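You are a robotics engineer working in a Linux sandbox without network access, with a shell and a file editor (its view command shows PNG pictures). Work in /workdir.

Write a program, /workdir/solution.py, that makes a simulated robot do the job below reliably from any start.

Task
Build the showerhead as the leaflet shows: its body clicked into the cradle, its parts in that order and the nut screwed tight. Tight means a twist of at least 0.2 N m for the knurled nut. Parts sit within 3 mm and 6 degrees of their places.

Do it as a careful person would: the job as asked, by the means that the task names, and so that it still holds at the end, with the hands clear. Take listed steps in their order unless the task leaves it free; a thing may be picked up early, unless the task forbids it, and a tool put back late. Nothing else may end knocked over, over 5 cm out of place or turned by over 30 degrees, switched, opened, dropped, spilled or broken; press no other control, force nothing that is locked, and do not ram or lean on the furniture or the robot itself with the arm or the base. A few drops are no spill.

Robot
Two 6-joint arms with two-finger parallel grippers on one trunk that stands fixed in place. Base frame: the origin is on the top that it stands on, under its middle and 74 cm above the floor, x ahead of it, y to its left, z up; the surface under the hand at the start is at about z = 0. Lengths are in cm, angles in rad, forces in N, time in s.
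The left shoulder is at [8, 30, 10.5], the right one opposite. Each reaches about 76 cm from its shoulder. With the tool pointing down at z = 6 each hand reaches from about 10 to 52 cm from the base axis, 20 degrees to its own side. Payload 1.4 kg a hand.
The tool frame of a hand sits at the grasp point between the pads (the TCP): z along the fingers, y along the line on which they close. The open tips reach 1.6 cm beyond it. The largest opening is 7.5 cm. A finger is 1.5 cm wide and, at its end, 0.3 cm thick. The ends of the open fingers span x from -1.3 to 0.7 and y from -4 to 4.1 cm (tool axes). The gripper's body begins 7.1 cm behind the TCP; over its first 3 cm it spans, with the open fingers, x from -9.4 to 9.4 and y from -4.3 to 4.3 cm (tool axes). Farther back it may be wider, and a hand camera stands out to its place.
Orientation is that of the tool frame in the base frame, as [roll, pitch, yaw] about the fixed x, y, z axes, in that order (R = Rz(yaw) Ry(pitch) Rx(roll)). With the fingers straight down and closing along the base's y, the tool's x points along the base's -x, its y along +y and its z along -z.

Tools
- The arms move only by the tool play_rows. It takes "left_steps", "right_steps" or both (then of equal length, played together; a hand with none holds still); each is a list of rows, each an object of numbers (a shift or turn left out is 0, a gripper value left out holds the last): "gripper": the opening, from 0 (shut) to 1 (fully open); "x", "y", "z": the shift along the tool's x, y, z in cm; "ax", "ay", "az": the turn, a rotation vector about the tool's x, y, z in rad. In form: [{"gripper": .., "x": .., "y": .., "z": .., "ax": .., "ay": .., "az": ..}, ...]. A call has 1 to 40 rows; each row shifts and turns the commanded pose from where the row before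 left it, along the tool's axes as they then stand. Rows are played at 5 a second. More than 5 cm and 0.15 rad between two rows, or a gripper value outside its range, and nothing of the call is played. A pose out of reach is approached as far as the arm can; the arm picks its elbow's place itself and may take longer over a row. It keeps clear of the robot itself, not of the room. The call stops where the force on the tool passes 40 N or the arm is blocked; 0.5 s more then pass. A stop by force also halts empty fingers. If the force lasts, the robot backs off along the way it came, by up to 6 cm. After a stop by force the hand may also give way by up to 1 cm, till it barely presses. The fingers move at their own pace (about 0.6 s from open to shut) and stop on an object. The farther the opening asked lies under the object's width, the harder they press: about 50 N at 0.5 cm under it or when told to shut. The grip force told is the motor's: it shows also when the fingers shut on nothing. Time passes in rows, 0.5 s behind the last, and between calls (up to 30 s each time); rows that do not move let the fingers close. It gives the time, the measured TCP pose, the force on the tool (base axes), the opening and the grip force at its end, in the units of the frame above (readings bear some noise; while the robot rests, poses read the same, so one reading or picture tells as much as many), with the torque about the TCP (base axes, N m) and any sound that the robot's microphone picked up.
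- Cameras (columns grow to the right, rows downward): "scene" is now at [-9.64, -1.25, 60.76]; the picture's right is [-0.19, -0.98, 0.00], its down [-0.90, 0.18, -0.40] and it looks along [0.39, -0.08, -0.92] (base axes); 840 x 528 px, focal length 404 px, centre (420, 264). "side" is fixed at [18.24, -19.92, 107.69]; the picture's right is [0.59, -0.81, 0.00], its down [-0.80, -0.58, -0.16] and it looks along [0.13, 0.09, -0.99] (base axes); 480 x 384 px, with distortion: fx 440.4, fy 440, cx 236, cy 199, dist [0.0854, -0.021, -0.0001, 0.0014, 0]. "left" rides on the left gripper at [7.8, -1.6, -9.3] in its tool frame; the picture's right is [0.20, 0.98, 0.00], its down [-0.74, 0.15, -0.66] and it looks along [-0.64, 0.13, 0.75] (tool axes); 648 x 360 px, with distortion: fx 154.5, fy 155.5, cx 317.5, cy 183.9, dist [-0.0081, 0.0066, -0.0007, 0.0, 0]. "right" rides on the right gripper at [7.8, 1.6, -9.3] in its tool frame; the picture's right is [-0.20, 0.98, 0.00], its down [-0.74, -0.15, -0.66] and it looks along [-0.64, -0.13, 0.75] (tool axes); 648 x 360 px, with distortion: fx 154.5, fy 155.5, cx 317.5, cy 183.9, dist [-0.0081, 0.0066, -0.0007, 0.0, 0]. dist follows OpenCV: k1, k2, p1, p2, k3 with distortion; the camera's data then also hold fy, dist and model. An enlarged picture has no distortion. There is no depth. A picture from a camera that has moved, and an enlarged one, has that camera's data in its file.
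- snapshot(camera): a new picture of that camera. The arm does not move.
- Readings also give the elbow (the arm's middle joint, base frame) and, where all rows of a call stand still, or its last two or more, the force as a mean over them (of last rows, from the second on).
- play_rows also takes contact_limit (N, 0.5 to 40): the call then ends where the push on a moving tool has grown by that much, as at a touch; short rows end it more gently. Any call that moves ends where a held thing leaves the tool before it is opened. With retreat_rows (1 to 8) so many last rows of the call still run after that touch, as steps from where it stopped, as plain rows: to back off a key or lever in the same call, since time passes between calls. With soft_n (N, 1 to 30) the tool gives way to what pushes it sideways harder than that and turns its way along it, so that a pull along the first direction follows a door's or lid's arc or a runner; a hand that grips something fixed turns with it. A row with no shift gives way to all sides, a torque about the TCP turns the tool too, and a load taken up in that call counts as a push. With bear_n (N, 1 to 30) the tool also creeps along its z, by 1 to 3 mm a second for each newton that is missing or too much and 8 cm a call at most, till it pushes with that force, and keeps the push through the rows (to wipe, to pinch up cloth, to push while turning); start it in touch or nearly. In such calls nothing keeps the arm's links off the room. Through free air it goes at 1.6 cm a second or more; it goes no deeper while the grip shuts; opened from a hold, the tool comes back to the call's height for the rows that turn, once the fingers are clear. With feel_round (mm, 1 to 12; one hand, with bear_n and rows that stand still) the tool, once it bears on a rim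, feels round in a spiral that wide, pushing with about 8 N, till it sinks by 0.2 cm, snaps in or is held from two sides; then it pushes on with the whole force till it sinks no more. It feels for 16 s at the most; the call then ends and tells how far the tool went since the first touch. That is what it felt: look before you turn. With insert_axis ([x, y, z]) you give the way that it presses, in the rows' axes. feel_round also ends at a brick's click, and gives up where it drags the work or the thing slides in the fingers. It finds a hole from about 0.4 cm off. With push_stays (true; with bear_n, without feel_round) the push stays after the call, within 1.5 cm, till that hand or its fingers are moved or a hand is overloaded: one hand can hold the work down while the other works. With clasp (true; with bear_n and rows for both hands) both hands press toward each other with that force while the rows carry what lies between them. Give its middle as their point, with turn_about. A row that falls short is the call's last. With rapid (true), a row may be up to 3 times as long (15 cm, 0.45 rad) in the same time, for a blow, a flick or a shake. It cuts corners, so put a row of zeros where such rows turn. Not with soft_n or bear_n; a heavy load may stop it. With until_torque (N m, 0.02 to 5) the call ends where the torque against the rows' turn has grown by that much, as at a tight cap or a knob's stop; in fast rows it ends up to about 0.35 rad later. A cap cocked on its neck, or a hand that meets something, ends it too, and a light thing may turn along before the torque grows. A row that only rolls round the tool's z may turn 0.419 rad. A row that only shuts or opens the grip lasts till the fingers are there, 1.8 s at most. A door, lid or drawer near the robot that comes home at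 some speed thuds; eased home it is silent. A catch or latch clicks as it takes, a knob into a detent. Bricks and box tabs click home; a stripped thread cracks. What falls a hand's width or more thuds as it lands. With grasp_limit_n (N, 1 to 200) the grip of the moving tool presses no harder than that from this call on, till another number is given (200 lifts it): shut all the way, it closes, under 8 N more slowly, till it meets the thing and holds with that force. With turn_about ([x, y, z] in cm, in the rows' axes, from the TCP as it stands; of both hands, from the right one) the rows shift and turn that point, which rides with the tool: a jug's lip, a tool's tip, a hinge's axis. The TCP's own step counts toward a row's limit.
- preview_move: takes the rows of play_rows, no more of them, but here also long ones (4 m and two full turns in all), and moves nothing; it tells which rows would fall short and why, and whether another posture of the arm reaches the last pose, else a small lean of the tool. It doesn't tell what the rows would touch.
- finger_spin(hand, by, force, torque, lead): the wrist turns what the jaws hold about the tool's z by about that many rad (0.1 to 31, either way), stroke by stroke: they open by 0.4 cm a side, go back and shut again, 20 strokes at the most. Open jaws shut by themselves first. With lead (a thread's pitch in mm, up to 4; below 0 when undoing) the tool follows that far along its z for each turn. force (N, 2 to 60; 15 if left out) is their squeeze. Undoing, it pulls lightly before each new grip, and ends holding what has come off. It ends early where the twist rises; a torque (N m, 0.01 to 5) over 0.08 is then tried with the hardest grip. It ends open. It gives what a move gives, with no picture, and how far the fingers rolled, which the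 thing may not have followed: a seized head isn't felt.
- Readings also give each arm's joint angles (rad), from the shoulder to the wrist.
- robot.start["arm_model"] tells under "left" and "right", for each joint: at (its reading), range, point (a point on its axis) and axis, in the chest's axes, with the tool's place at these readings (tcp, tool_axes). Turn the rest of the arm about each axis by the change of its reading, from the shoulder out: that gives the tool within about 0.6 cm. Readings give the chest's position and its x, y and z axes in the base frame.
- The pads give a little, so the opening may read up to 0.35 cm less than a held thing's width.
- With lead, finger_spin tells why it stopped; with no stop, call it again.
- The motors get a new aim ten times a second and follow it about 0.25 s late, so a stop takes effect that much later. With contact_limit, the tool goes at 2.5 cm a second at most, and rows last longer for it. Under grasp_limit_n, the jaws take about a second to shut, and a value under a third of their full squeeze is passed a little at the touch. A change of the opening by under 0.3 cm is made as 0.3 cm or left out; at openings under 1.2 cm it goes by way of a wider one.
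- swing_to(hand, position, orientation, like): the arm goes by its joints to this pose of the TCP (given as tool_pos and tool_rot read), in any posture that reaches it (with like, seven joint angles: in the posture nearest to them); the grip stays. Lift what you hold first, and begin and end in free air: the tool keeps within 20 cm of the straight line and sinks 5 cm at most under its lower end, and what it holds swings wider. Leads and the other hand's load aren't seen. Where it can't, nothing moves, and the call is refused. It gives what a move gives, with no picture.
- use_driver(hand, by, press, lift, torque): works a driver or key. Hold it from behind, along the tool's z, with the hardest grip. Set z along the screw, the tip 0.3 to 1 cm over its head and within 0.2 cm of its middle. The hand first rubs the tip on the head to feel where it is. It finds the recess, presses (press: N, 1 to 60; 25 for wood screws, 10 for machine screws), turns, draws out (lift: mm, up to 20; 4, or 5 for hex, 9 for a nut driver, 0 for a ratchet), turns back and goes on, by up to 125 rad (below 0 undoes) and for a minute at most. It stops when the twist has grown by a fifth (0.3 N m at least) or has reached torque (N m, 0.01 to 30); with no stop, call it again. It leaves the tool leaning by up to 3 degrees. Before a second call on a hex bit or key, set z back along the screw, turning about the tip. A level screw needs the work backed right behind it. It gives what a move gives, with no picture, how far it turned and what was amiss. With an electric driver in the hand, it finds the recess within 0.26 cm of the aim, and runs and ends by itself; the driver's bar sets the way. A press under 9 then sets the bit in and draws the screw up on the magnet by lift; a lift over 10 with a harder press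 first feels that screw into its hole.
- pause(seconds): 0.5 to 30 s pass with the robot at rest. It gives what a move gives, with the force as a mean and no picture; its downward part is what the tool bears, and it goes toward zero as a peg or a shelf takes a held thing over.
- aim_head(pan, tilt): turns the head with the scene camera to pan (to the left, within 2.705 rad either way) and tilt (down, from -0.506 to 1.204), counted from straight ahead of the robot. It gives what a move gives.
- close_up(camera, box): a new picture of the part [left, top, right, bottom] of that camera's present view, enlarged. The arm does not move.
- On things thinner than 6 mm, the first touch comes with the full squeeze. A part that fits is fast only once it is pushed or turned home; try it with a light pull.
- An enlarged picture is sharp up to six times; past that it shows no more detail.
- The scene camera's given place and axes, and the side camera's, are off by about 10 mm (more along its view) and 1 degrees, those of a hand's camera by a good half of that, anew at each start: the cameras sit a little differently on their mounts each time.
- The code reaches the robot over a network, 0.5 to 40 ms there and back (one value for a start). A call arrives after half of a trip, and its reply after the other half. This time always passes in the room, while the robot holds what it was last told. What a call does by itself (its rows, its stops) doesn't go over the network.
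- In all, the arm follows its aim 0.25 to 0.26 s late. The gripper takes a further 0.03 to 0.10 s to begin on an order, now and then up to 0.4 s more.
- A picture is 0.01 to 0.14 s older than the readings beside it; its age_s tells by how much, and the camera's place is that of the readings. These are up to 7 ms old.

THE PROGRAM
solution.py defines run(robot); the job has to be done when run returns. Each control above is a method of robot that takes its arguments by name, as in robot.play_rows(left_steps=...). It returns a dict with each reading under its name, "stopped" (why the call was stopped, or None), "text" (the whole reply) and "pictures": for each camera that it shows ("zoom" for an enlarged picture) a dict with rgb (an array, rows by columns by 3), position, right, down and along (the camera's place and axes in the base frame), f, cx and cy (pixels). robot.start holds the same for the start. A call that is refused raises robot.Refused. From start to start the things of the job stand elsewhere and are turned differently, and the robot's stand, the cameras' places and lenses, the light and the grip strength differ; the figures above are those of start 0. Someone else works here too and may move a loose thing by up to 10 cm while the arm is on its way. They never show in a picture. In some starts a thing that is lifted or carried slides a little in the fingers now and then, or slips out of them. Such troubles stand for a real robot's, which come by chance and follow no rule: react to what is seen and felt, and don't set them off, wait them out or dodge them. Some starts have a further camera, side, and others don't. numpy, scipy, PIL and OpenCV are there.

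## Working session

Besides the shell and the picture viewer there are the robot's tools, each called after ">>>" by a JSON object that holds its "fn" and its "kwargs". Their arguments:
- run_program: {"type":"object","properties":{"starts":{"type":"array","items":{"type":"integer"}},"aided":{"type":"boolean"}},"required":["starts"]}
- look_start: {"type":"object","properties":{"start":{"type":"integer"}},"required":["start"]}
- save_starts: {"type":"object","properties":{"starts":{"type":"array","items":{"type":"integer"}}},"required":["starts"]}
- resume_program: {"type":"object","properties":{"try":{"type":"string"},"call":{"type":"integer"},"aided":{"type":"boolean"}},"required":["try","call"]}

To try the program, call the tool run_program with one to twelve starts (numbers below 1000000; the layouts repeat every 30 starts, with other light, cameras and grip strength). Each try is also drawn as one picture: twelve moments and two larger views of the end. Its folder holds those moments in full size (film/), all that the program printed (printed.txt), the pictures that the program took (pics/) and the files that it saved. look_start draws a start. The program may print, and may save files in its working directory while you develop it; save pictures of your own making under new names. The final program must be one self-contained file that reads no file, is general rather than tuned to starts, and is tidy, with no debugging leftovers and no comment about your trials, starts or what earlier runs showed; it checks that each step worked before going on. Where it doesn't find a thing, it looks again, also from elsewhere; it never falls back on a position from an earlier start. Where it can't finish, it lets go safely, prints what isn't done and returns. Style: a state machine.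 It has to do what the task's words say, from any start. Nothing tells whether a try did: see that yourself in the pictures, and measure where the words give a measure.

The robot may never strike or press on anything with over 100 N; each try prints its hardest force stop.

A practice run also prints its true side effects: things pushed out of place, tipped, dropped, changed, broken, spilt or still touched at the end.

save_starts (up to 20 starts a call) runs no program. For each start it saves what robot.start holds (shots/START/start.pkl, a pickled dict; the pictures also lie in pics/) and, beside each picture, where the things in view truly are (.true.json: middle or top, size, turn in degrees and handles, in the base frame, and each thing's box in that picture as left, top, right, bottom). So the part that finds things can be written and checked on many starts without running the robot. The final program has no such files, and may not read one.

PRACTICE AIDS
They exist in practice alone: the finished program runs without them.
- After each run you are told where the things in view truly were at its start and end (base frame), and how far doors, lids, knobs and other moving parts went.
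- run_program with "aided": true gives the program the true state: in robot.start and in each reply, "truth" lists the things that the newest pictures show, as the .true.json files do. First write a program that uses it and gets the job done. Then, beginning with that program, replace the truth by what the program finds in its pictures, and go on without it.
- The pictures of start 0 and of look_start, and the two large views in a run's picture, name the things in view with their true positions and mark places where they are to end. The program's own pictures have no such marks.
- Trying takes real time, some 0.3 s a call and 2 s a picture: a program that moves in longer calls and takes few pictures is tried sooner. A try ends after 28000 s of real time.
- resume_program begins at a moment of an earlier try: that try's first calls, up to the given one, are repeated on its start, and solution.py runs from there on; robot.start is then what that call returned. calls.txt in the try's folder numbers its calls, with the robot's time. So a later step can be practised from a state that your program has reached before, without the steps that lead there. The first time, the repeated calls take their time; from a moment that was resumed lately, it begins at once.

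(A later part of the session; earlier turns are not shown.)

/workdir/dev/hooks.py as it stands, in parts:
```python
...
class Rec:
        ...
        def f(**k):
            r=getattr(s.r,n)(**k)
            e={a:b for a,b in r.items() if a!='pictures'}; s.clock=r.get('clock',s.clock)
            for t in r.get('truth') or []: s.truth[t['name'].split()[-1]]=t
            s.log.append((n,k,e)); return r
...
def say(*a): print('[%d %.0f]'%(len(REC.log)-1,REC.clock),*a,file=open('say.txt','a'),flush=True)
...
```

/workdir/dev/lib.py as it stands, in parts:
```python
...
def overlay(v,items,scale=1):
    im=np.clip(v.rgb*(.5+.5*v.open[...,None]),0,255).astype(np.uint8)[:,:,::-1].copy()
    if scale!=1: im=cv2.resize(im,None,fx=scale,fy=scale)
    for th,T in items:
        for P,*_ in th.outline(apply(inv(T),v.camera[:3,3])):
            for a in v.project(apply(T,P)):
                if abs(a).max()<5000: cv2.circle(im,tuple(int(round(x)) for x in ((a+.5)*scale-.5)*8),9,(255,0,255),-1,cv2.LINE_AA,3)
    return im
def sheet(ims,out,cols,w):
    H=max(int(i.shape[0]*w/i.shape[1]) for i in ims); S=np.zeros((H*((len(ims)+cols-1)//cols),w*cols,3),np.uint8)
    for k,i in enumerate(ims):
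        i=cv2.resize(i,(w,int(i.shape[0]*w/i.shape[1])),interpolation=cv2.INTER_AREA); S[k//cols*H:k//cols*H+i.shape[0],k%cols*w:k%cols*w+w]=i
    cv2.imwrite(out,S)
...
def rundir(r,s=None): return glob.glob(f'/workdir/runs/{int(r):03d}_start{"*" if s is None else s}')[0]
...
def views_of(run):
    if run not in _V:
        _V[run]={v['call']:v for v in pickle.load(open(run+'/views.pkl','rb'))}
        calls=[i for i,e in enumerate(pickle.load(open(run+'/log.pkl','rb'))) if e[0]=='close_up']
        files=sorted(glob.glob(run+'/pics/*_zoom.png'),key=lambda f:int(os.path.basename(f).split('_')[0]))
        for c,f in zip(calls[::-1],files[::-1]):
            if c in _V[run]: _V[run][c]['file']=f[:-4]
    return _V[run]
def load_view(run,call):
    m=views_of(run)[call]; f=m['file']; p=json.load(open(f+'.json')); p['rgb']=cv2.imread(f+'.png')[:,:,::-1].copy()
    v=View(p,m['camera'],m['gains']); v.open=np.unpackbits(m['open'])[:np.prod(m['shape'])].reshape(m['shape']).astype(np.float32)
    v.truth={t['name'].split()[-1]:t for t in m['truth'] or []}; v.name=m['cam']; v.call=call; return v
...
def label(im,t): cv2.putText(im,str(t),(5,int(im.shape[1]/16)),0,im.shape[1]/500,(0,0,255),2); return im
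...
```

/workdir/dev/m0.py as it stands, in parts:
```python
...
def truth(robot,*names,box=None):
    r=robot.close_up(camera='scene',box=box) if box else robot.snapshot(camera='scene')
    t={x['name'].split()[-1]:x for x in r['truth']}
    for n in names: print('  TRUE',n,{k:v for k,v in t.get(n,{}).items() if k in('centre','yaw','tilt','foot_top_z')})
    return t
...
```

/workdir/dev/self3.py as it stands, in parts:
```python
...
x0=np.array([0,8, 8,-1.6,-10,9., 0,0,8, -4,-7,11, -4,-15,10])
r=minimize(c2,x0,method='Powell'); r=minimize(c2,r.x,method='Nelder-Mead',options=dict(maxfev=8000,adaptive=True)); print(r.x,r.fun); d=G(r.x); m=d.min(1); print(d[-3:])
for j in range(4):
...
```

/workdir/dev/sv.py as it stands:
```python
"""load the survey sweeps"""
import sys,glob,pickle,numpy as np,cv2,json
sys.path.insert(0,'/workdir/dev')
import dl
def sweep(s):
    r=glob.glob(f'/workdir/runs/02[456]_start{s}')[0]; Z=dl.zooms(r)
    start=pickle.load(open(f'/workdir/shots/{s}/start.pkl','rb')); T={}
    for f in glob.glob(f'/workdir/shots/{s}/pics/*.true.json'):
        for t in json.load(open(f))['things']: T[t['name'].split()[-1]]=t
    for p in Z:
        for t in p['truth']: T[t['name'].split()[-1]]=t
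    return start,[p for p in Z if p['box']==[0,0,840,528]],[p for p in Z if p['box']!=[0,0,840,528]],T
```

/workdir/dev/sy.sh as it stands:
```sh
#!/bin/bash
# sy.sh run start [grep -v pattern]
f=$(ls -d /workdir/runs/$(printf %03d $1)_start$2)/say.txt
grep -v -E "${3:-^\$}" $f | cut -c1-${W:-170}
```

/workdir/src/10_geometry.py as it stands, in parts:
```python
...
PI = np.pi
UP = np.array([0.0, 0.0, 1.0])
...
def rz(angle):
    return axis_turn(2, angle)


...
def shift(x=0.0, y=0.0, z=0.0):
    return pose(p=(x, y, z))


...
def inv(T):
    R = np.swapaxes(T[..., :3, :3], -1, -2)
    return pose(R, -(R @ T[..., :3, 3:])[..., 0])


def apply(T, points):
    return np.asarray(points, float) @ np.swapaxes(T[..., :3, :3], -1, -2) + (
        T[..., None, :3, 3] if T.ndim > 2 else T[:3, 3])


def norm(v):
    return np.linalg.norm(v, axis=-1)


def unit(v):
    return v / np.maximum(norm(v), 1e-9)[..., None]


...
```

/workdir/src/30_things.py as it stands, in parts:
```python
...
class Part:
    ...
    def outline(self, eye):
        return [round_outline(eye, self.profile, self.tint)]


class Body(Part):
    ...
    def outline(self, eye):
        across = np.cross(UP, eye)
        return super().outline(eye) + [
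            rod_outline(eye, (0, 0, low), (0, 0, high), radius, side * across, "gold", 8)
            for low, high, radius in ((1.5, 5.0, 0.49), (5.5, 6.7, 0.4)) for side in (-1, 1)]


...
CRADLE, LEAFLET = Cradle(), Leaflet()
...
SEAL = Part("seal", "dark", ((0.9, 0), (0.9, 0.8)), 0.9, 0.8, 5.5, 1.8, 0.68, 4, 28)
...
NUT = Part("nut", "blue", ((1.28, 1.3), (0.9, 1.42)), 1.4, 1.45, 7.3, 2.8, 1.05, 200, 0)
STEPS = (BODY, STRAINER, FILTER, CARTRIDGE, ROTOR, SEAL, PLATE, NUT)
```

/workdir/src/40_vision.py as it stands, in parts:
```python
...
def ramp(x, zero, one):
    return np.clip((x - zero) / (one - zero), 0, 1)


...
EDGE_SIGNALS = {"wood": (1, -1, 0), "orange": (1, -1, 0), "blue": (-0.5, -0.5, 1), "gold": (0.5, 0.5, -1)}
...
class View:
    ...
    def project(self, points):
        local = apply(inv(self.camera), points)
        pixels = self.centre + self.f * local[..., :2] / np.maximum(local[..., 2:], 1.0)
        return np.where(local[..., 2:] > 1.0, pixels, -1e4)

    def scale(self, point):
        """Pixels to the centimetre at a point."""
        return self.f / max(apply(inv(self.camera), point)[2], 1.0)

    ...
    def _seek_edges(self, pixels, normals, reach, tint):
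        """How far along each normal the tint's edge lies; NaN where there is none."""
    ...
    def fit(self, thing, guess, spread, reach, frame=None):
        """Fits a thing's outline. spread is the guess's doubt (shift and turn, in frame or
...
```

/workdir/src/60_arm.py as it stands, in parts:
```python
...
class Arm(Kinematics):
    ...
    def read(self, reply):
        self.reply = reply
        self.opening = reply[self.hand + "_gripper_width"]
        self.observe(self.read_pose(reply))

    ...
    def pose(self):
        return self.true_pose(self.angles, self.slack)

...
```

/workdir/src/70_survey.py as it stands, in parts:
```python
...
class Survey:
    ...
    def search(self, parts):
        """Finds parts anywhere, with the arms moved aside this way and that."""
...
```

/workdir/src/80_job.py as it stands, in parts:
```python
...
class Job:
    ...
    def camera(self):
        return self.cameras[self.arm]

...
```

```bash
cd /workdir; echo ---3; W=150 dev/sy.sh 29 3 'examine scene|sight|mesh|aside|LOCATE|CHOOSE' | sed -n '/PICK nut/,/RECOVER/p'; echo ---21;  W=150 dev/sy.sh 29 21 'examine scene|sight|mesh|aside|LOCATE|CHOOSE' | sed -n '/PICK filter/,/DONE filter/p'
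```

```text
---3
[571 704] == PICK nut
[572 705]   route left [(24, -18, 10), (14, -22, 7)]
[575 712]   examine left nut 0.76 [ 14.14 -22.23   0.18] err [0.54 0.07 0.18]
[581 719]   examine left nut 0.44 [ 14.06 -22.19   0.23] err [0.46 0.11 0.23]
[586 725]   settle left [ 0.05 -0.14 -0.03] 0.007
[589 727]   grip [0.96 0.98 0.98 0.98] w 2.58 in tool [ 0.8  -0.08  2.07] lean 2.5 [ 14.11 -22.35   0.2 ] err [0.41 0.15 0.2 ]
[591 730]   grip [0.96 0.96 0.96 0.94] w 2.58 in tool [ 0.79 -0.08  2.08] lean 0.7 [ 14.42 -22.3    4.13] err [0.32 0.2  0.23] tilt 3
[591 730] == THREAD nut
[591 730]   route left [(23, -10, 12), (26, -7, 13)]
[594 735]   grip [0.44 0.45 0.39 0.43] w 2.58 in tool [ 0.79 -0.09  2.08] lean 1.1 [25.88 -7.02  9.47] err [-0.32  0.18  0.37] tilt 4
[595 735]   trueup 0.89 [ 0.02 -0.01  0.03]
[605 747]   settle left [-0.   -0.07  0.1 ] 0.001
[606 747]   grip [0.45 0.45 0.38 0.45] w 2.58 in tool [ 0.78 -0.1   2.08] lean 0.0 [26.16 -7.22  8.62] err [-0.24  0.18  0.22] tilt 3
[607 747]   trueup 0.88 [ 0.01 -0.03 -0.01]
[615 755]   grip [0.45 0.44 0.32 0.45] w 2.58 in tool [ 0.78 -0.1   2.08] lean 0.0 [26.24 -7.12  8.52] err [-0.26  0.18  0.22] tilt 3
[616 755]   trueup 0.90 [-0.03 -0.01 -0.05]
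[623 767] == SCREW nut
[624 772]   hold right cost 3.9 tilt -0.00 [ 0.98  0.17  0.28 -0.44  0.02  1.34]
[628 784]   trueup 0.85 [-0.    0.    0.01]
[645 813]   settle left [-0.04  0.01 -0.11] 0.007
[646 814] !! SETBACK the nut is not on the spindle
[646 814] == RECOVER nut
---21
[255 320] == PICK filter
[258 324]   examine left filter 0.95 [60.71 31.22  0.21] err [0.31 0.22 0.21]
[263 329]   examine left filter 0.92 [60.68 31.37  0.29] err [0.28 0.37 0.29]
[268 335]   settle left [ 0.08  0.03 -0.03] 0.005
[271 338]   grip [1. 1. 1. 1.] w 5.66 in tool [0.6  0.06 1.79] lean 0.4 [60.73 31.47  0.31] err [0.33 0.37 0.31]
[273 340]   grip [0.98 1.   0.98 1.  ] w 5.66 in tool [0.61 0.06 1.76] lean 0.1 [60.51 31.46  4.33] err [0.21 0.36 0.23]
[273 340] == THREAD filter
[273 340]   route left [(59, 29, 9), (42, 19, 12)]
[276 344]   grip [0.89 0.89 0.89 0.89] w 5.66 in tool [0.61 0.06 1.76] lean 0.7 [42.01 19.51  9.75] err [0.31 0.11 0.15] tilt 1
[277 344]   trueup 0.90 [-0.02  0.06  0.08]
[281 348]   grip [0.86 0.86 0.86 0.86] w 5.66 in tool [0.61 0.06 1.76] lean 0.7 [42.01 19.24  8.55] err [0.31 0.14 0.15] tilt 1
[282 348]   trueup 0.92 [-0.01  0.01  0.07]
[283 348]   grip [0.86 0.86 0.86 0.86] w 5.66 in tool [0.61 0.06 1.76] lean 0.8 [42.01 19.24  8.55] err [0.31 0.14 0.15] tilt 1
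[284 348]   trueup 0.92 [-0.02  0.01  0.07]
[286 351]   grip [0.86 0.86 0.86 0.86] w 5.66 in tool [0.61 0.06 1.76] lean 0.5 [41.85 19.27  6.94] err [0.25 0.17 0.14]
[290 358] == PRESS filter
[290 358]   hold left cost 2.2 tilt 0.30 [-0.3   0.32  0.11 -0.72  0.03  0.09]
[293 361]   trueup 0.91 [-0.03 -0.08 -0.01]
[300 371]   bear 4 h 6.61 xy [-0.13  0.04] F [-2.1, 0.9, 9.0] 
[301 373]   bear 8 h 6.40 xy [-0.33  0.06] F [-2.1, 1.2, 9.4] 
[302 375]   bear 8 h 6.39 xy [-0.33  0.06] F [-3.0, 0.2, 10.9] 
[303 377]   bear 12 h 6.34 xy [-0.36  0.05] F [-0.1, 0.3, 14.9] 
[304 378]   bear 16 h 6.27 xy [-0.37  0.05] F [0.2, 0.3, 18.9] 
[306 382] !! SETBACK its top is +2.6 cm off its place
[306 382] == RECOVER filter
[309 385] == PRESS filter
[309 385]   hold left cost 2.3 tilt 0.30 [-0.29  0.32  0.11 -0.71 -0.09 -0.29]
[312 388]   trueup 0.90 [-0.04 -0.    0.02]
[319 398]   bear 4 h 6.25 xy [0.16 0.1 ] F [-1.0, -0.1, 7.1] 
[320 400]   bear 8 h 6.19 xy [0.11 0.11] F [-0.7, 0.3, 9.6] 
[321 402]   bear 12 h 6.10 xy [0.06 0.11] F [1.5, 0.0, 13.6] 
[322 404]   bear 16 h 5.73 xy [-0.04  0.06] F [-0.6, 0.0, 15.9] 
[323 405]   bear 16 h 5.62 xy [0.02 0.08] F [1.0, -1.2, 17.4] 
[325 409] !! SETBACK its top is +1.9 cm off its place
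[325 409] == RECOVER filter
[328 412] == PRESS filter
[328 412]   hold left cost 2.3 tilt 0.30 [-0.3   0.33  0.1  -0.68  0.14  0.48]
[331 416]   trueup 0.92 [-0.    0.01  0.07]
[339 428]   bear 4 h 5.51 xy [-0.31  0.17] F [-3.5, 0.6, 6.9] 
[340 430]   bear 8 h 5.48 xy [-0.34  0.19] F [-1.7, 0.6, 10.7] 
[341 432]   bear 12 h 5.36 xy [-0.42  0.2 ] F [0.2, 1.4, 14.4] 
[342 433]   bear 16 h 4.62 xy [-0.55  0.24] F [-0.8, 0.5, 15.1] 
[343 435]   bear 16 h 3.79 xy [-0.56  0.23] F [2.2, 0.0, 14.9] 
[346 439]   DONE filter [41.99 19.26  2.7 ] err [0.29 0.16 0.  ]
```

```bash
cd /workdir/dev; cat > slide.py <<'E'
"""true position of the held part in the (model) tool frame at each regard_grip"""
from lib import *
import re
for run in sorted(sum((glob.glob(f'/workdir/runs/{int(r):03d}_start*') for r in sys.argv[1:]),[])):
    part=None; rows={}
    for l in open(run+'/say.txt'):
        m=re.search(r'== (\w+) (\w+)',l)
        if m:
            part=m.group(2)
            if m.group(1)=='PICK': key=part+str(len(rows))
        m=re.search(r'^\[(\d+) .*grip .* w ([\d.]+) in tool \[(.*?)\] lean ([\d.]+) \[(.*?)\] err \[(.*?)\](?:.*tilt (\d+))?',l)
        if m: rows.setdefault(key,[]).append((int(m.group(1)),np.array(m.group(3).split(),float),np.array(m.group(6).split(),float),int(m.group(7) or 0),float(m.group(4))))
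    out=[]
    for k,r in rows.items():
        g=np.array([x[1] for x in r]); e=np.array([x[2] for x in r]); d=abs(g-g[0]).max()
        if len(r)>3 and (d>.12 or abs(e[3]-np.median([np.array(x[3][2]) for x in rows.values() if len(x)>3],0)).max()>.17): out.append(f'   {k} calls {r[0][0]}-{r[-1][0]} est move {g[-1]-g[0]} err {e[0]} {e[3]} tilts {[x[3] for x in r]}')
    print(os.path.basename(run),'median err',np.median([x[3][2] for x in rows.values() if len(x)>3],0) if rows else ''); print('\n'.join(out)) if out else 0
E
python slide.py 28 29; rm -f ../tmp/a.png; cat > fits.py <<'E'
"""fits.py cols width run:start:calls  - views with the last/best fit's outline"""
from lib import *
ims=[]; TH={p.name:p for p in STEPS}|{'cradle':CRADLE}
for a in sys.argv[3:]:
    r,s,calls=a.split(':')
    for c in map(int,calls.split(',')):
        v=load_view(rundir(r,s),c); f=views_of(rundir(r,s))[c].get('fits',[]); f=max(f,key=lambda x:x[3]) if f else None
        ims.append(label(overlay(v,[(TH[f[0]],f[2])] if f else []),f'{s}:{c}'))
sheet(ims,'/workdir/tmp/a.png',int(sys.argv[1]),int(sys.argv[2]))
E
python fits.py 3 500 29:14:510,517,535 29:3:581,589,615 28:1:627,633,649
```

```text
028_start1 median err [-0.01 -0.12  0.11]
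   body0 calls 156-168 est move [-0.29  0.    0.06] err [ 0.09 -0.24  0.04] [ 0.06 -0.08  0.15] tilts [0, 1, 2, 1, 1]
   nut7 calls 631-649 est move [ 0.39 -0.08  0.22] err [-0.   -0.11  0.03] [-0.02 -0.1  -0.14] tilts [0, 0, 1, 5, 8]
028_start7 median err [ 0.2  -0.09  0.14]
029_start0 median err 
029_start13 median err [0.24 0.01 0.03]
   seal6 calls 528-557 est move [-0.29 -0.12  0.32] err [ 0.42  0.2  -0.21] [ 0.7   0.11 -0.45] tilts [0, 1, 1, 2, 2, 4]
029_start14 median err [ 0.27 -0.13  0.08]
   strainer1 calls 235-258 est move [-0.1  -0.02  0.08] err [ 0.15 -0.31  0.18] [ 0.14 -0.18  0.29] tilts [0, 1, 1, 0, 1, 0]
   seal5 calls 517-546 est move [-0.46 -0.14  0.63] err [ 0.85 -0.24 -0.21] [ 1.03  0.19 -0.7 ] tilts [0, 4, 11, 9, 9, 10]
029_start16 median err 
029_start2 median err [0.2  0.08 0.12]
   seal5 calls 469-493 est move [ 0.1  -0.04 -0.27] err [ 0.07  0.46 -0.15] [ 0.55  0.24 -0.24] tilts [0, 2, 4, 3, 3, 14]
029_start21 median err [0.28 0.25 0.11]
   body0 calls 150-178 est move [-0.05  0.02  0.03] err [ 0.23 -0.05 -0.06] [0.32 0.22 0.38] tilts [0, 1, 1, 1, 1]
   seal5 calls 506-530 est move [ 0.    0.09 -0.01] err [ 0.48  0.37 -0.13] [ 0.49  0.25 -0.16] tilts [0, 1, 0, 0, 0, 2]
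029_start24 median err 
029_start26 median err 
029_start3 median err [ 0.16 -0.04  0.11]
   seal5 calls 472-493 est move [ 0.11 -0.08 -0.14] err [ 0.23  0.19 -0.04] [0.24 0.01 0.16] tilts [0, 1, 0, 5, 5, 4]
   nut7 calls 589-615 est move [-0.02 -0.02  0.01] err [0.41 0.15 0.2 ] [-0.24  0.18  0.22] tilts [0, 3, 4, 3, 3]
029_start5 median err [-0.03 -0.07  0.1 ]
   body0 calls 148-172 est move [ 0.    0.02 -0.01] err [ 0.13 -0.2   0.18] [-0.05 -0.09  0.28] tilts [0, 2, 1, 1, 1]
   filter2 calls 270-303 est move [-0.02  0.03 -0.03] err [ 0.18 -0.11  0.03] [-0.12 -0.13 -0.17] tilts [0, 6, 4, 0, 1, 1]
   rotor4 calls 414-452 est move [-0.03  0.    0.03] err [0.22 0.14 0.2 ] [-0.22 -0.04 -0.04] tilts [0, 0, 1, 1, 0, 0]
   seal5 calls 492-511 est move [-0.02 -0.1  -0.01] err [0.06 0.2  0.12] [ 0.17  0.07 -0.08] tilts [0, 1, 1, 0, 0, 4]
029_start7 median err [ 0.25 -0.16  0.08]
   body0 calls 147-165 est move [-0.28 -0.03  0.01] err [ 0.32 -0.24  0.12] [ 0.19 -0.12  0.04] tilts [0, 3, 1, 0, 0]
   seal5 calls 454-492 est move [-0.05 -0.02 -0.06] err [ 0.29 -0.1  -0.24] [ 0.34 -0.42 -0.29] tilts [0, 0, 1, 1, 0, 5]
029_start8 median err [ 0.09 -0.17  0.09]
   plate7 calls 604-628 est move [ 0.16  0.02 -0.06] err [ 0.18 -0.23 -0.04] [ 0.09 -0.24  0.08] tilts [0, 0, 0, 0, 0, 0]
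   nut8 calls 663-674 est move [ 0.12  0.   -0.02] err [ 0.12 -0.24  0.07] [ 0.03 -0.24 -0.16] tilts [0, 1, 0, 3, 3]
```

View /workdir/tmp/a.png

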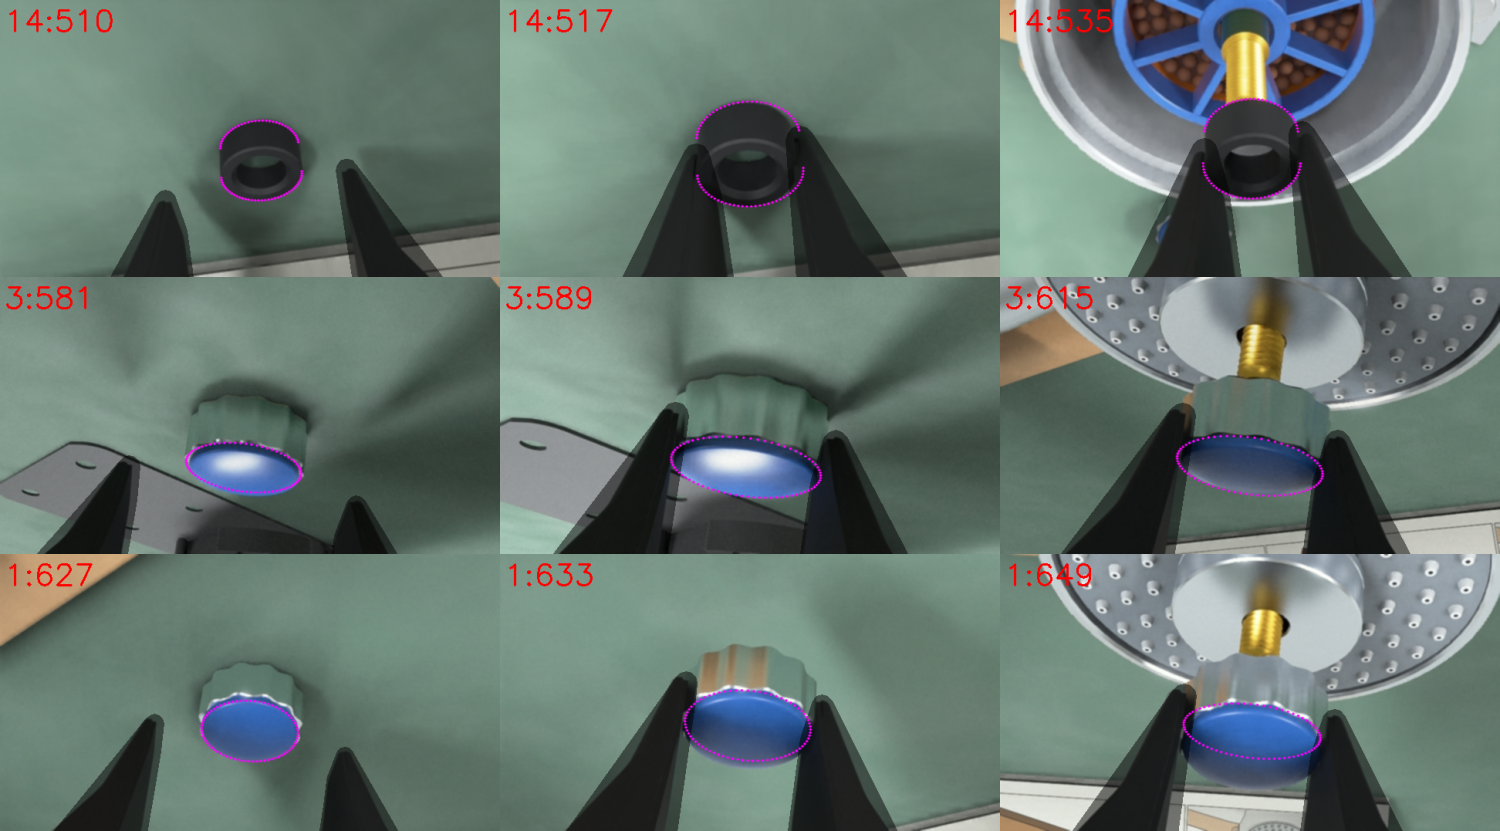

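```bash
cd /workdir/dev; cat > bias.py <<'E'
"""parts that sit on the spindle, fitted with free depth, against the cradle in the same picture"""
from lib import *
import re
TH={p.name:p for p in STEPS}
def cases(runs,what=('PRESS','SCREW')):
    for run in sorted(sum((glob.glob(f'/workdir/runs/{int(r):03d}_start*') for r in runs),[])):
        state=None; done=open(run+'/say.txt').read()
        for l in open(run+'/say.txt'):
            m=re.search(r'== (\w+) (\w+)',l)
            if m: state,part=m.groups()
            m=re.match(r'\[(\d+) .*trueup',l)
            if m and state in what and 'DONE '+part in done: yield run,int(m.group(1)),TH[part]
def azim(v,p):
    d=p-v.camera[:3,3]; return rz(np.arctan2(d[1],d[0])),np.degrees(np.arctan2(norm(d[:2]),-d[2])),norm(d)
if __name__=='__main__':
    res={}
    for run,call,part in cases(sys.argv[1:]):
        v=load_view(run,call); C=views_of(run)[call]['fits'][-1][2]; t=v.truth.get(part.name)
        if t is None: continue
        z=t['foot_top_z'][0]; G=C@shift(z=z)
        if part in (SEAL,NUT):
            f=v.fit(part,G,(.3,.3,.3,.02,.02,0),.25); R,ang,d=azim(v,G[:3,3])
            print(os.path.basename(run),call,part.name,'z',z,'tilt',t.get('tilt'),'share %.2f view %.0f dist %.0f px/cm %.0f'%(f.share,ang,d,v.scale(G[:3,3])),(f.pose[:3,3]-G[:3,3])@R)
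    for run in sorted(sum((glob.glob(f'/workdir/runs/{int(r):03d}_start*') for r in sys.argv[1:]),[])):
        V=views_of(run); calls=sorted(V); C=None
        for c in calls:
            f=V[c].get('fits',[])
            if f and f[-1][0]=='cradle': C=f[-1][2]
            elif len(f)==4 and C is not None and f[0][0] not in('body',):
                P=f[0][2]; rel=apply(inv(C),P[:3,3])
                if norm(rel[:2])<1 and 6.5<rel[2]<7.6:
                    d=P[:3,3]-V[c]['camera'][:3,3]; R=rz(np.arctan2(d[1],d[0])); res.setdefault(f[0][0],[]).append(np.r_[(C[:3,:3]@rel@R)[:2],np.degrees(np.arctan2(norm(d[:2]),-d[2]))])
    for k,r in res.items(): r=np.array(r); print(k,'along',r[:,0],'across',r[:,1],'view',r[:,2].round().astype(int))
E
python bias.py 28 29
```

```text
028_start1 542 seal z 6.1 tilt 3 share 0.71 view 36 dist 16 px/cm 17 [-0.04 -0.06 -0.13]
028_start1 664 nut z 8.0 tilt 0 share 1.00 view 34 dist 15 px/cm 19 [-0.12 -0.02 -0.05]
029_start2 500 seal z 6.1 tilt 3 share 0.50 view 34 dist 15 px/cm 17 [ 0.04  0.06 -0.06]
029_start2 625 nut z 8.0 tilt 0 share 1.00 view 33 dist 14 px/cm 20 [-0.08  0.11 -0.02]
029_start21 538 seal z 6.1 tilt 2 share 0.63 view 40 dist 16 px/cm 17 [ 0.04  0.09 -0.05]
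029_start21 653 nut z 8.0 tilt 0 share 0.97 view 32 dist 15 px/cm 20 [ 0.05  0.01 -0.07]
029_start3 500 seal z 6.0 tilt 5 share 0.63 view 33 dist 16 px/cm 17 [-0.04 -0.06 -0.11]
029_start5 518 seal z 6.1 tilt 3 share 0.67 view 34 dist 16 px/cm 17 [-0.03 -0.07 -0.15]
029_start5 643 nut z 8.0 tilt 0 share 1.00 view 32 dist 15 px/cm 20 [ 0.05  0.04 -0.05]
029_start7 500 seal z 6.1 tilt 2 share 0.57 view 43 dist 16 px/cm 19 [-0.02 -0.03 -0.09]
029_start7 615 nut z 8.0 tilt 0 share 1.00 view 43 dist 15 px/cm 18 [-0.09  0.02 -0.07]
029_start8 571 seal z 6.0 tilt 3 share 0.70 view 34 dist 16 px/cm 17 [-0.02 -0.03 -0.04]
029_start8 688 nut z 8.0 tilt 0 share 1.00 view 34 dist 16 px/cm 18 [-0.09  0.01 -0.06]
strainer along [-0.07 -0.01  0.03 -0.12 -0.17  0.01 -0.13 -0.22 -0.06 -0.05] across [ 0.09  0.03 -0.1  -0.05  0.06 -0.03 -0.02 -0.08 -0.01 -0.03] view [45 44 48 44 51 43 42 43 44 51]
filter along [-0.15  0.03  0.02 -0.15 -0.11 -0.15 -0.09 -0.01 -0.07 -0.05] across [-0.02  0.06 -0.09 -0.01  0.01 -0.02 -0.01  0.07  0.05 -0.02] view [51 45 50 43 52 57 42 49 44 43]
cartridge along [-0.06  0.   -0.05 -0.21 -0.19 -0.12 -0.1  -0.23 -0.14 -0.07] across [ 0.06  0.02 -0.16 -0.02  0.04  0.09 -0.02 -0.02  0.06 -0.02] view [45 45 48 51 51 65 43 67 44 43]
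rotor along [-0.11 -0.08  0.02 -0.12 -0.16 -0.03 -0.08 -0.19 -0.18  0.06] across [-0.    0.06 -0.11 -0.03  0.09  0.06 -0.    0.04  0.05 -0.01] view [44 46 50 36 49 41 50 48 44 43]
seal along [ 0.02 -0.16 -0.21  0.02  0.01 -0.09  0.01  0.08 -0.02] across [-0.12 -0.12 -0.06 -0.06  0.11 -0.04 -0.12  0.08 -0.02] view [46 41 41 51 40 46 50 44 45]
plate along [-0.07 -0.13 -0.03 -0.04 -0.11 -0.09 -0.06] across [ 0.01  0.02  0.09 -0.    0.   -0.03 -0.07] view [50 42 40 41 42 51 41]
```

```bash
cd /workdir/dev; cat > shape.py <<'E'
from lib import *
import re,dataclasses
TH={p.name:p for p in STEPS}
def pregrip(runs):
    for run in sorted(sum((glob.glob(f'/workdir/runs/{int(r):03d}_start*') for r in runs),[])):
        for l in open(run+'/say.txt'):
            m=re.match(r'\[(\d+) .*examine (left|right) (\w+) ([\d.]+)',l)
            if m and float(m.group(4))>.4: yield run,int(m.group(1)),TH[m.group(3)]
def resid(v,part,T):
    out=[]
    for points,along,o,tint in part.outline(apply(inv(T),v.camera[:3,3])):
        px,ah,ou=(v.project(apply(T,points+.01*d)) for d in (0,along,o)); n=unit(ah-px)[:,::-1]*(-1,1); n*=np.sign(((ou-px)*n).sum(1))[:,None]
        out.append(v._seek_edges(px,n,max(3,.08*v.scale(T[:3,3])),tint)[0]/v.scale(T[:3,3]))
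    return np.concatenate(out)
def filleted(R,H,f):
    a=np.linspace(0,PI/2,4); return tuple((R-f+f*np.sin(t),f-f*np.cos(t)) for t in a)+tuple((R-f+f*np.cos(t),H-f+f*np.sin(t)) for t in a)
if __name__=='__main__':
    C=[(load_view(r,c),p,views_of(r)[c]['fits'][-1][2]) for r,c,p in pregrip((28,29))]
    for name,opts in (('seal',[(.9,h,f) for h in (.8,.85) for f in (0,.05,.1,.15,.2)]),('filter',[(2.9,h,f) for h in (.95,1.,1.05) for f in (0,.05,.1)]),('cartridge',[(2.9,h,f) for h in (.95,1.,1.05) for f in (0,.05,.1)]),('rotor',[(2.8,h,f) for h in (.75,.8,.85) for f in (0,.05,.1)]),('plate',[(4.35,h,f) for h in (.4,.5,.6) for f in (0,.1,.2)])):
        for o in opts:
            part=dataclasses.replace(TH[name],profile=filleted(*o)); E=[];Z=[];S=[]
            for v,p,T in C:
                if p.name==name:
                    f=v.fit(part,T,(1,1,1,.005,.005,0),.3); e=resid(v,part,f.pose); E.append(np.nanmean(np.minimum(abs(e),.05))); Z.append(f.pose[2,3]); S.append(f.share)
            print(name,o,'res %.4f share %.2f z %.2f +- %.2f'%(np.mean(E),np.mean(S),np.median(Z),np.std(Z)))
E
python shape.py
```

```text
seal (0.9, 0.8, 0) res 0.0062 share 0.99 z -0.09 +- 0.10
seal (0.9, 0.8, 0.05) res 0.0028 share 0.99 z 0.13 +- 0.09
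seal (0.9, 0.8, 0.1) res 0.0044 share 0.99 z 0.34 +- 0.09
seal (0.9, 0.8, 0.15) res 0.0085 share 1.00 z 0.58 +- 0.10
seal (0.9, 0.8, 0.2) res 0.0133 share 0.93 z 0.82 +- 0.11
seal (0.9, 0.85, 0) res 0.0098 share 0.99 z -0.29 +- 0.10
seal (0.9, 0.85, 0.05) res 0.0060 share 0.99 z -0.04 +- 0.09
seal (0.9, 0.85, 0.1) res 0.0029 share 0.99 z 0.17 +- 0.09
seal (0.9, 0.85, 0.15) res 0.0048 share 0.99 z 0.40 +- 0.09
seal (0.9, 0.85, 0.2) res 0.0090 share 0.99 z 0.63 +- 0.10
filter (2.9, 0.95, 0) res 0.0058 share 1.00 z 0.04 +- 0.15
filter (2.9, 0.95, 0.05) res 0.0056 share 1.00 z 0.11 +- 0.15
filter (2.9, 0.95, 0.1) res 0.0083 share 1.00 z 0.20 +- 0.14
filter (2.9, 1.0, 0) res 0.0075 share 1.00 z -0.03 +- 0.15
filter (2.9, 1.0, 0.05) res 0.0053 share 1.00 z 0.04 +- 0.15
filter (2.9, 1.0, 0.1) res 0.0057 share 1.00 z 0.11 +- 0.14
filter (2.9, 1.05, 0) res 0.0105 share 1.00 z -0.11 +- 0.15
filter (2.9, 1.05, 0.05) res 0.0069 share 1.00 z -0.03 +- 0.15
filter (2.9, 1.05, 0.1) res 0.0050 share 1.00 z 0.04 +- 0.14
cartridge (2.9, 0.95, 0) res 0.0042 share 0.98 z 0.19 +- 0.13
cartridge (2.9, 0.95, 0.05) res 0.0060 share 0.98 z 0.24 +- 0.13
cartridge (2.9, 0.95, 0.1) res 0.0102 share 0.97 z 0.32 +- 0.13
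cartridge (2.9, 1.0, 0) res 0.0050 share 0.98 z 0.12 +- 0.13
cartridge (2.9, 1.0, 0.05) res 0.0039 share 0.98 z 0.17 +- 0.13
cartridge (2.9, 1.0, 0.1) res 0.0063 share 0.98 z 0.24 +- 0.13
cartridge (2.9, 1.05, 0) res 0.0076 share 0.98 z 0.04 +- 0.14
cartridge (2.9, 1.05, 0.05) res 0.0045 share 0.98 z 0.11 +- 0.13
cartridge (2.9, 1.05, 0.1) res 0.0040 share 0.98 z 0.16 +- 0.13
rotor (2.8, 0.75, 0) res 0.0047 share 0.98 z 0.10 +- 0.14
rotor (2.8, 0.75, 0.05) res 0.0063 share 0.98 z 0.17 +- 0.14
rotor (2.8, 0.75, 0.1) res 0.0103 share 0.97 z 0.25 +- 0.14
rotor (2.8, 0.8, 0) res 0.0057 share 0.98 z 0.03 +- 0.14
rotor (2.8, 0.8, 0.05) res 0.0046 share 0.98 z 0.10 +- 0.14
rotor (2.8, 0.8, 0.1) res 0.0068 share 0.97 z 0.16 +- 0.14
rotor (2.8, 0.85, 0) res 0.0081 share 0.98 z -0.05 +- 0.14
rotor (2.8, 0.85, 0.05) res 0.0052 share 0.98 z 0.02 +- 0.14
rotor (2.8, 0.85, 0.1) res 0.0047 share 0.98 z 0.09 +- 0.14
plate (4.35, 0.4, 0) res 0.0214 share 0.79 z 0.05 +- 0.11
plate (4.35, 0.4, 0.1) res 0.0195 share 0.86 z 0.13 +- 0.08
plate (4.35, 0.4, 0.2) res 0.0122 share 0.93 z 0.24 +- 0.08
plate (4.35, 0.5, 0) res 0.0217 share 0.77 z -0.09 +- 0.13
plate (4.35, 0.5, 0.1) res 0.0216 share 0.81 z 0.00 +- 0.10
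plate (4.35, 0.5, 0.2) res 0.0185 share 0.86 z 0.12 +- 0.07
plate (4.35, 0.6, 0) res 0.0239 share 0.73 z -0.21 +- 0.14
plate (4.35, 0.6, 0.1) res 0.0219 share 0.77 z -0.09 +- 0.12
plate (4.35, 0.6, 0.2) res 0.0219 share 0.80 z 0.01 +- 0.09
```

```bash
cd /workdir/dev; head -n 12 e14.py | cut -c1-220; grep -n "start" m0.py | head -8 | cut -c1-200; cat > shape2.py <<'E'
from shape import *
import lib
_t=lib.tint_of
def tint2(rgb,tint):
    if tint!='cap': return _t(rgb,tint)
    r,g,b=np.moveaxis(rgb,-1,0); return ramp((b-g)/(r+g+b+30),0.025,0.05)
lib.tint_of=tint2; EDGE_SIGNALS['cap']=(-0.3,-0.7,1)
if __name__=='__main__':
  C=[(load_view(r,c),p,views_of(r)[c]['fits'][-1][2]) for r,c,p in pregrip((28,29))]
  for name,tint,opts in (('nut','blue',[NUT.profile]),('nut','cap',[NUT.profile]+[((1.28,1.3),(1.28,1.3+h),(1.15,1.3+h+d),(0.7,1.3+h+1.6*d)) for h in (0,.05,.1) for d in (.03,.06,.1)]),
        ('plate','grey',[((R0,0),(4.35,a),(4.35,b),(R1,h)) for R0,a,b,R1,h in ((4.15,.2,.2,4.15,.4),(4.3,.05,.3,4.2,.4),(4.3,.05,.2,4.2,.3),(4.3,.05,.2,4.25,.25),(4.3,.05,.3,4.3,.35),(4.3,.05,.2,4.0,.4),(4.2,.1,.2,4.2,.3))]),
        ('strainer','grey',[((2.88,.78),),((2.9,0),(2.9,.8)),((2.85,0),(2.9,.05),(2.9,.75),(2.85,.8)),((2.9,.75),(2.85,.8)),((2.9,.6),(2.9,.8))])):
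    for o in opts:
        part=dataclasses.replace(TH[name],profile=o,tint=tint); E=[];Z=[];S=[]
        for v,p,T in C:
            if p.name==name:
                f=v.fit(part,T,(1,1,1,.005,.005,0),.3); e=resid(v,part,f.pose); E.append(np.nanmean(np.minimum(abs(e),.05))); Z.append(f.pose[2,3]); S.append(f.share)
        print(name,tint,np.round(o,2).tolist(),'res %.4f share %.2f min %.2f z %.2f +- %.2f'%(np.mean(E),np.mean(S),min(S),np.median(Z),np.std(Z)))
E
python shape2.py
```

```text
def pad(p,yaw,tilt): return tool(p,yaw,tilt)@shift(-.15,0,-1.05)
box=[350,170,450,260]; C=np.array([31.0,8.02])
def go(robot):
    L=Arm(robot,'left'); az=np.arctan2(C[1]-30,C[0]-6)
    L.take(robot.play_rows(left_steps=[{'gripper':.52},{},{}])); L.sync()
    z=7.3; span=1.6; at=lambda z,t:pad([*C,z+.85],az+t,0)
    def arc(z0,z1,t0,t1,step=.14,**k):
        n=int(abs(t1-t0)/step)+1
        return L.follow([L.k.true_inverse(at(z0+(z1-z0)*i/n,t0+(t1-t0)*i/n)) for i in range(1,n+1)],**k)
    t=-1.3
    for j in range(2):
        arc(z,z,t,span); L.show('back'); L.grip(0,grasp_limit_n=200); L.show('shut')
5:    def __init__(s,robot): s.r=robot; s.log=[('start',{},{k:v for k,v in robot.start.items() if k!='pictures'})]; s.start=robot.start; s.Refused=robot.Refused
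17:def notes(r): return [l for l in r['text'].split('\n') if not l.startswith(('left_','right_','chest','head','clock','left joints','right joints'))]
22:        s.last=robot.start; s.a=s.k.inverse(s.k.read_pose(s.last)); s.C=s.k.read_pose(s.last); s.gain=np.ones((2,6)); s.verbose=False
nut blue [[1.28, 1.3], [0.9, 1.42]] res 0.0173 share 0.79 min 0.62 z 0.11 +- 0.21
nut cap [[1.28, 1.3], [0.9, 1.42]] res 0.0185 share 0.78 min 0.65 z 0.21 +- 0.19
nut cap [[1.28, 1.3], [1.28, 1.3], [1.15, 1.33], [0.7, 1.35]] res 0.0185 share 0.78 min 0.65 z 0.21 +- 0.19
nut cap [[1.28, 1.3], [1.28, 1.3], [1.15, 1.36], [0.7, 1.4]] res 0.0184 share 0.78 min 0.67 z 0.21 +- 0.19
nut cap [[1.28, 1.3], [1.28, 1.3], [1.15, 1.4], [0.7, 1.46]] res 0.0184 share 0.81 min 0.69 z 0.19 +- 0.16
nut cap [[1.28, 1.3], [1.28, 1.35], [1.15, 1.38], [0.7, 1.4]] res 0.0162 share 0.86 min 0.74 z 0.03 +- 0.13
nut cap [[1.28, 1.3], [1.28, 1.35], [1.15, 1.41], [0.7, 1.45]] res 0.0162 share 0.86 min 0.74 z 0.03 +- 0.13
nut cap [[1.28, 1.3], [1.28, 1.35], [1.15, 1.45], [0.7, 1.51]] res 0.0158 share 0.87 min 0.78 z 0.02 +- 0.10
nut cap [[1.28, 1.3], [1.28, 1.4], [1.15, 1.43], [0.7, 1.45]] res 0.0135 share 0.90 min 0.88 z -0.06 +- 0.09
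nut cap [[1.28, 1.3], [1.28, 1.4], [1.15, 1.46], [0.7, 1.5]] res 0.0135 share 0.90 min 0.88 z -0.06 +- 0.09
nut cap [[1.28, 1.3], [1.28, 1.4], [1.15, 1.5], [0.7, 1.56]] res 0.0130 share 0.90 min 0.88 z -0.06 +- 0.08
plate grey [[4.15, 0.0], [4.35, 0.2], [4.35, 0.2], [4.15, 0.4]] res 0.0100 share 0.94 min 0.91 z 0.30 +- 0.07
plate grey [[4.3, 0.0], [4.35, 0.05], [4.35, 0.3], [4.2, 0.4]] res 0.0178 share 0.89 min 0.79 z 0.16 +- 0.07
plate grey [[4.3, 0.0], [4.35, 0.05], [4.35, 0.2], [4.2, 0.3]] res 0.0118 share 0.93 min 0.88 z 0.29 +- 0.08
plate grey [[4.3, 0.0], [4.35, 0.05], [4.35, 0.2], [4.25, 0.25]] res 0.0119 share 0.93 min 0.88 z 0.29 +- 0.08
plate grey [[4.3, 0.0], [4.35, 0.05], [4.35, 0.3], [4.3, 0.35]] res 0.0182 share 0.88 min 0.67 z 0.15 +- 0.08
plate grey [[4.3, 0.0], [4.35, 0.05], [4.35, 0.2], [4.0, 0.4]] res 0.0119 share 0.93 min 0.88 z 0.29 +- 0.08
plate grey [[4.2, 0.0], [4.35, 0.1], [4.35, 0.2], [4.2, 0.3]] res 0.0097 share 0.94 min 0.89 z 0.30 +- 0.08
strainer grey [[2.88, 0.78]] res 0.0072 share 1.00 min 0.96 z 0.14 +- 0.09
strainer grey [[2.9, 0.0], [2.9, 0.8]] res 0.0075 share 0.61 min 0.58 z -0.03 +- 0.08
strainer grey [[2.85, 0.0], [2.9, 0.05], [2.9, 0.75], [2.85, 0.8]] res 0.0080 share 0.62 min 0.58 z 0.02 +- 0.09
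strainer grey [[2.9, 0.75], [2.85, 0.8]] res 0.0069 share 1.00 min 0.94 z 0.08 +- 0.09
strainer grey [[2.9, 0.6], [2.9, 0.8]] res 0.0132 share 0.96 min 0.89 z -0.11 +- 0.09
```

```bash
cd /workdir/dev; cat > shape3.py <<'E'
from shape2 import *
from scipy.optimize import minimize
C=[(load_view(r,c),p,views_of(r)[c]['fits'][-1][2]) for r,c,p in pregrip((28,29)) if p.name in('nut','plate')]
def ev(name,tint,o,show=False):
    part=dataclasses.replace(TH[name],profile=o,tint=tint); E=[];Z=[];S=[];ims=[]
    for v,p,T in C:
        if p.name==name:
            f=v.fit(part,T,(1,1,1,.005,.005,0),.3); e=resid(v,part,f.pose); E.append(np.nanmean(np.minimum(abs(e),.04))); Z.append(f.pose[2,3]); S.append(f.share)
            if show:
                im=overlay(v,[(part,f.pose)],2); c=(v.project(f.pose[:3,3]+UP*.8)*2).astype(int); h=int(v.scale(f.pose[:3,3])*(part.radius+.3)*2); ims.append(im[max(c[1]-h,0):c[1]+h,max(c[0]-h,0):c[0]+h])
    if show: print(name,np.round(o,2).tolist(),'res %.4f share %.2f min %.2f z %.2f +- %.2f'%(np.mean(E),np.mean(S),min(S),np.median(Z),np.std(Z)),np.array(Z)); return ims
    return np.mean(E)
nut=lambda x:((1.28-abs(x[0]),1.3),(1.28,1.3+x[1]/2),(1.28,1.3+x[1]),(1.28-x[2],1.3+x[1]+x[3]))
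r=minimize(lambda x:ev('nut','cap',nut(x)),[.02,.15,.1,.05],method='Nelder-Mead',options=dict(maxfev=60,initial_simplex=np.array([.02,.15,.1,.05])+np.r_[np.zeros((1,4)),np.eye(4)*.06])); ims=ev('nut','cap',nut(r.x),True)
pl=lambda x:((4.35-x[0],.1),(4.35,.1+x[1]),(4.35,.1+x[1]+x[2]),(4.35-x[3],.1+x[1]+x[2]+x[4]))
x0=np.array([.15,.1,.1,.15,.1]); r=minimize(lambda x:ev('plate','grey',pl(x)),x0,method='Nelder-Mead',options=dict(maxfev=60,initial_simplex=x0+np.r_[np.zeros((1,5)),np.eye(5)*.06])); im2=ev('plate','grey',pl(r.x),True)
sheet([ims[1],ims[3],ims[6],im2[1]],'/workdir/tmp/a.png',4,380)
E
rm -f ../tmp/a.png; python shape3.py
```

```text
nut [[1.28, 1.3], [1.28, 1.38], [1.28, 1.46], [1.17, 1.53]] res 0.0092 share 0.93 min 0.89 z -0.21 +- 0.08 [-0.2  -0.23 -0.25 -0.25 -0.18 -0.22 -0.36 -0.13 -0.2  -0.17 -0.39 -0.34 -0.16 -0.18]
plate [[4.18, 0.1], [4.35, 0.23], [4.35, 0.28], [4.14, 0.37]] res 0.0087 share 0.94 min 0.89 z 0.23 +- 0.08 [0.38 0.38 0.18 0.14 0.18 0.22 0.28 0.29 0.22 0.22 0.35 0.36 0.21 0.23]
```

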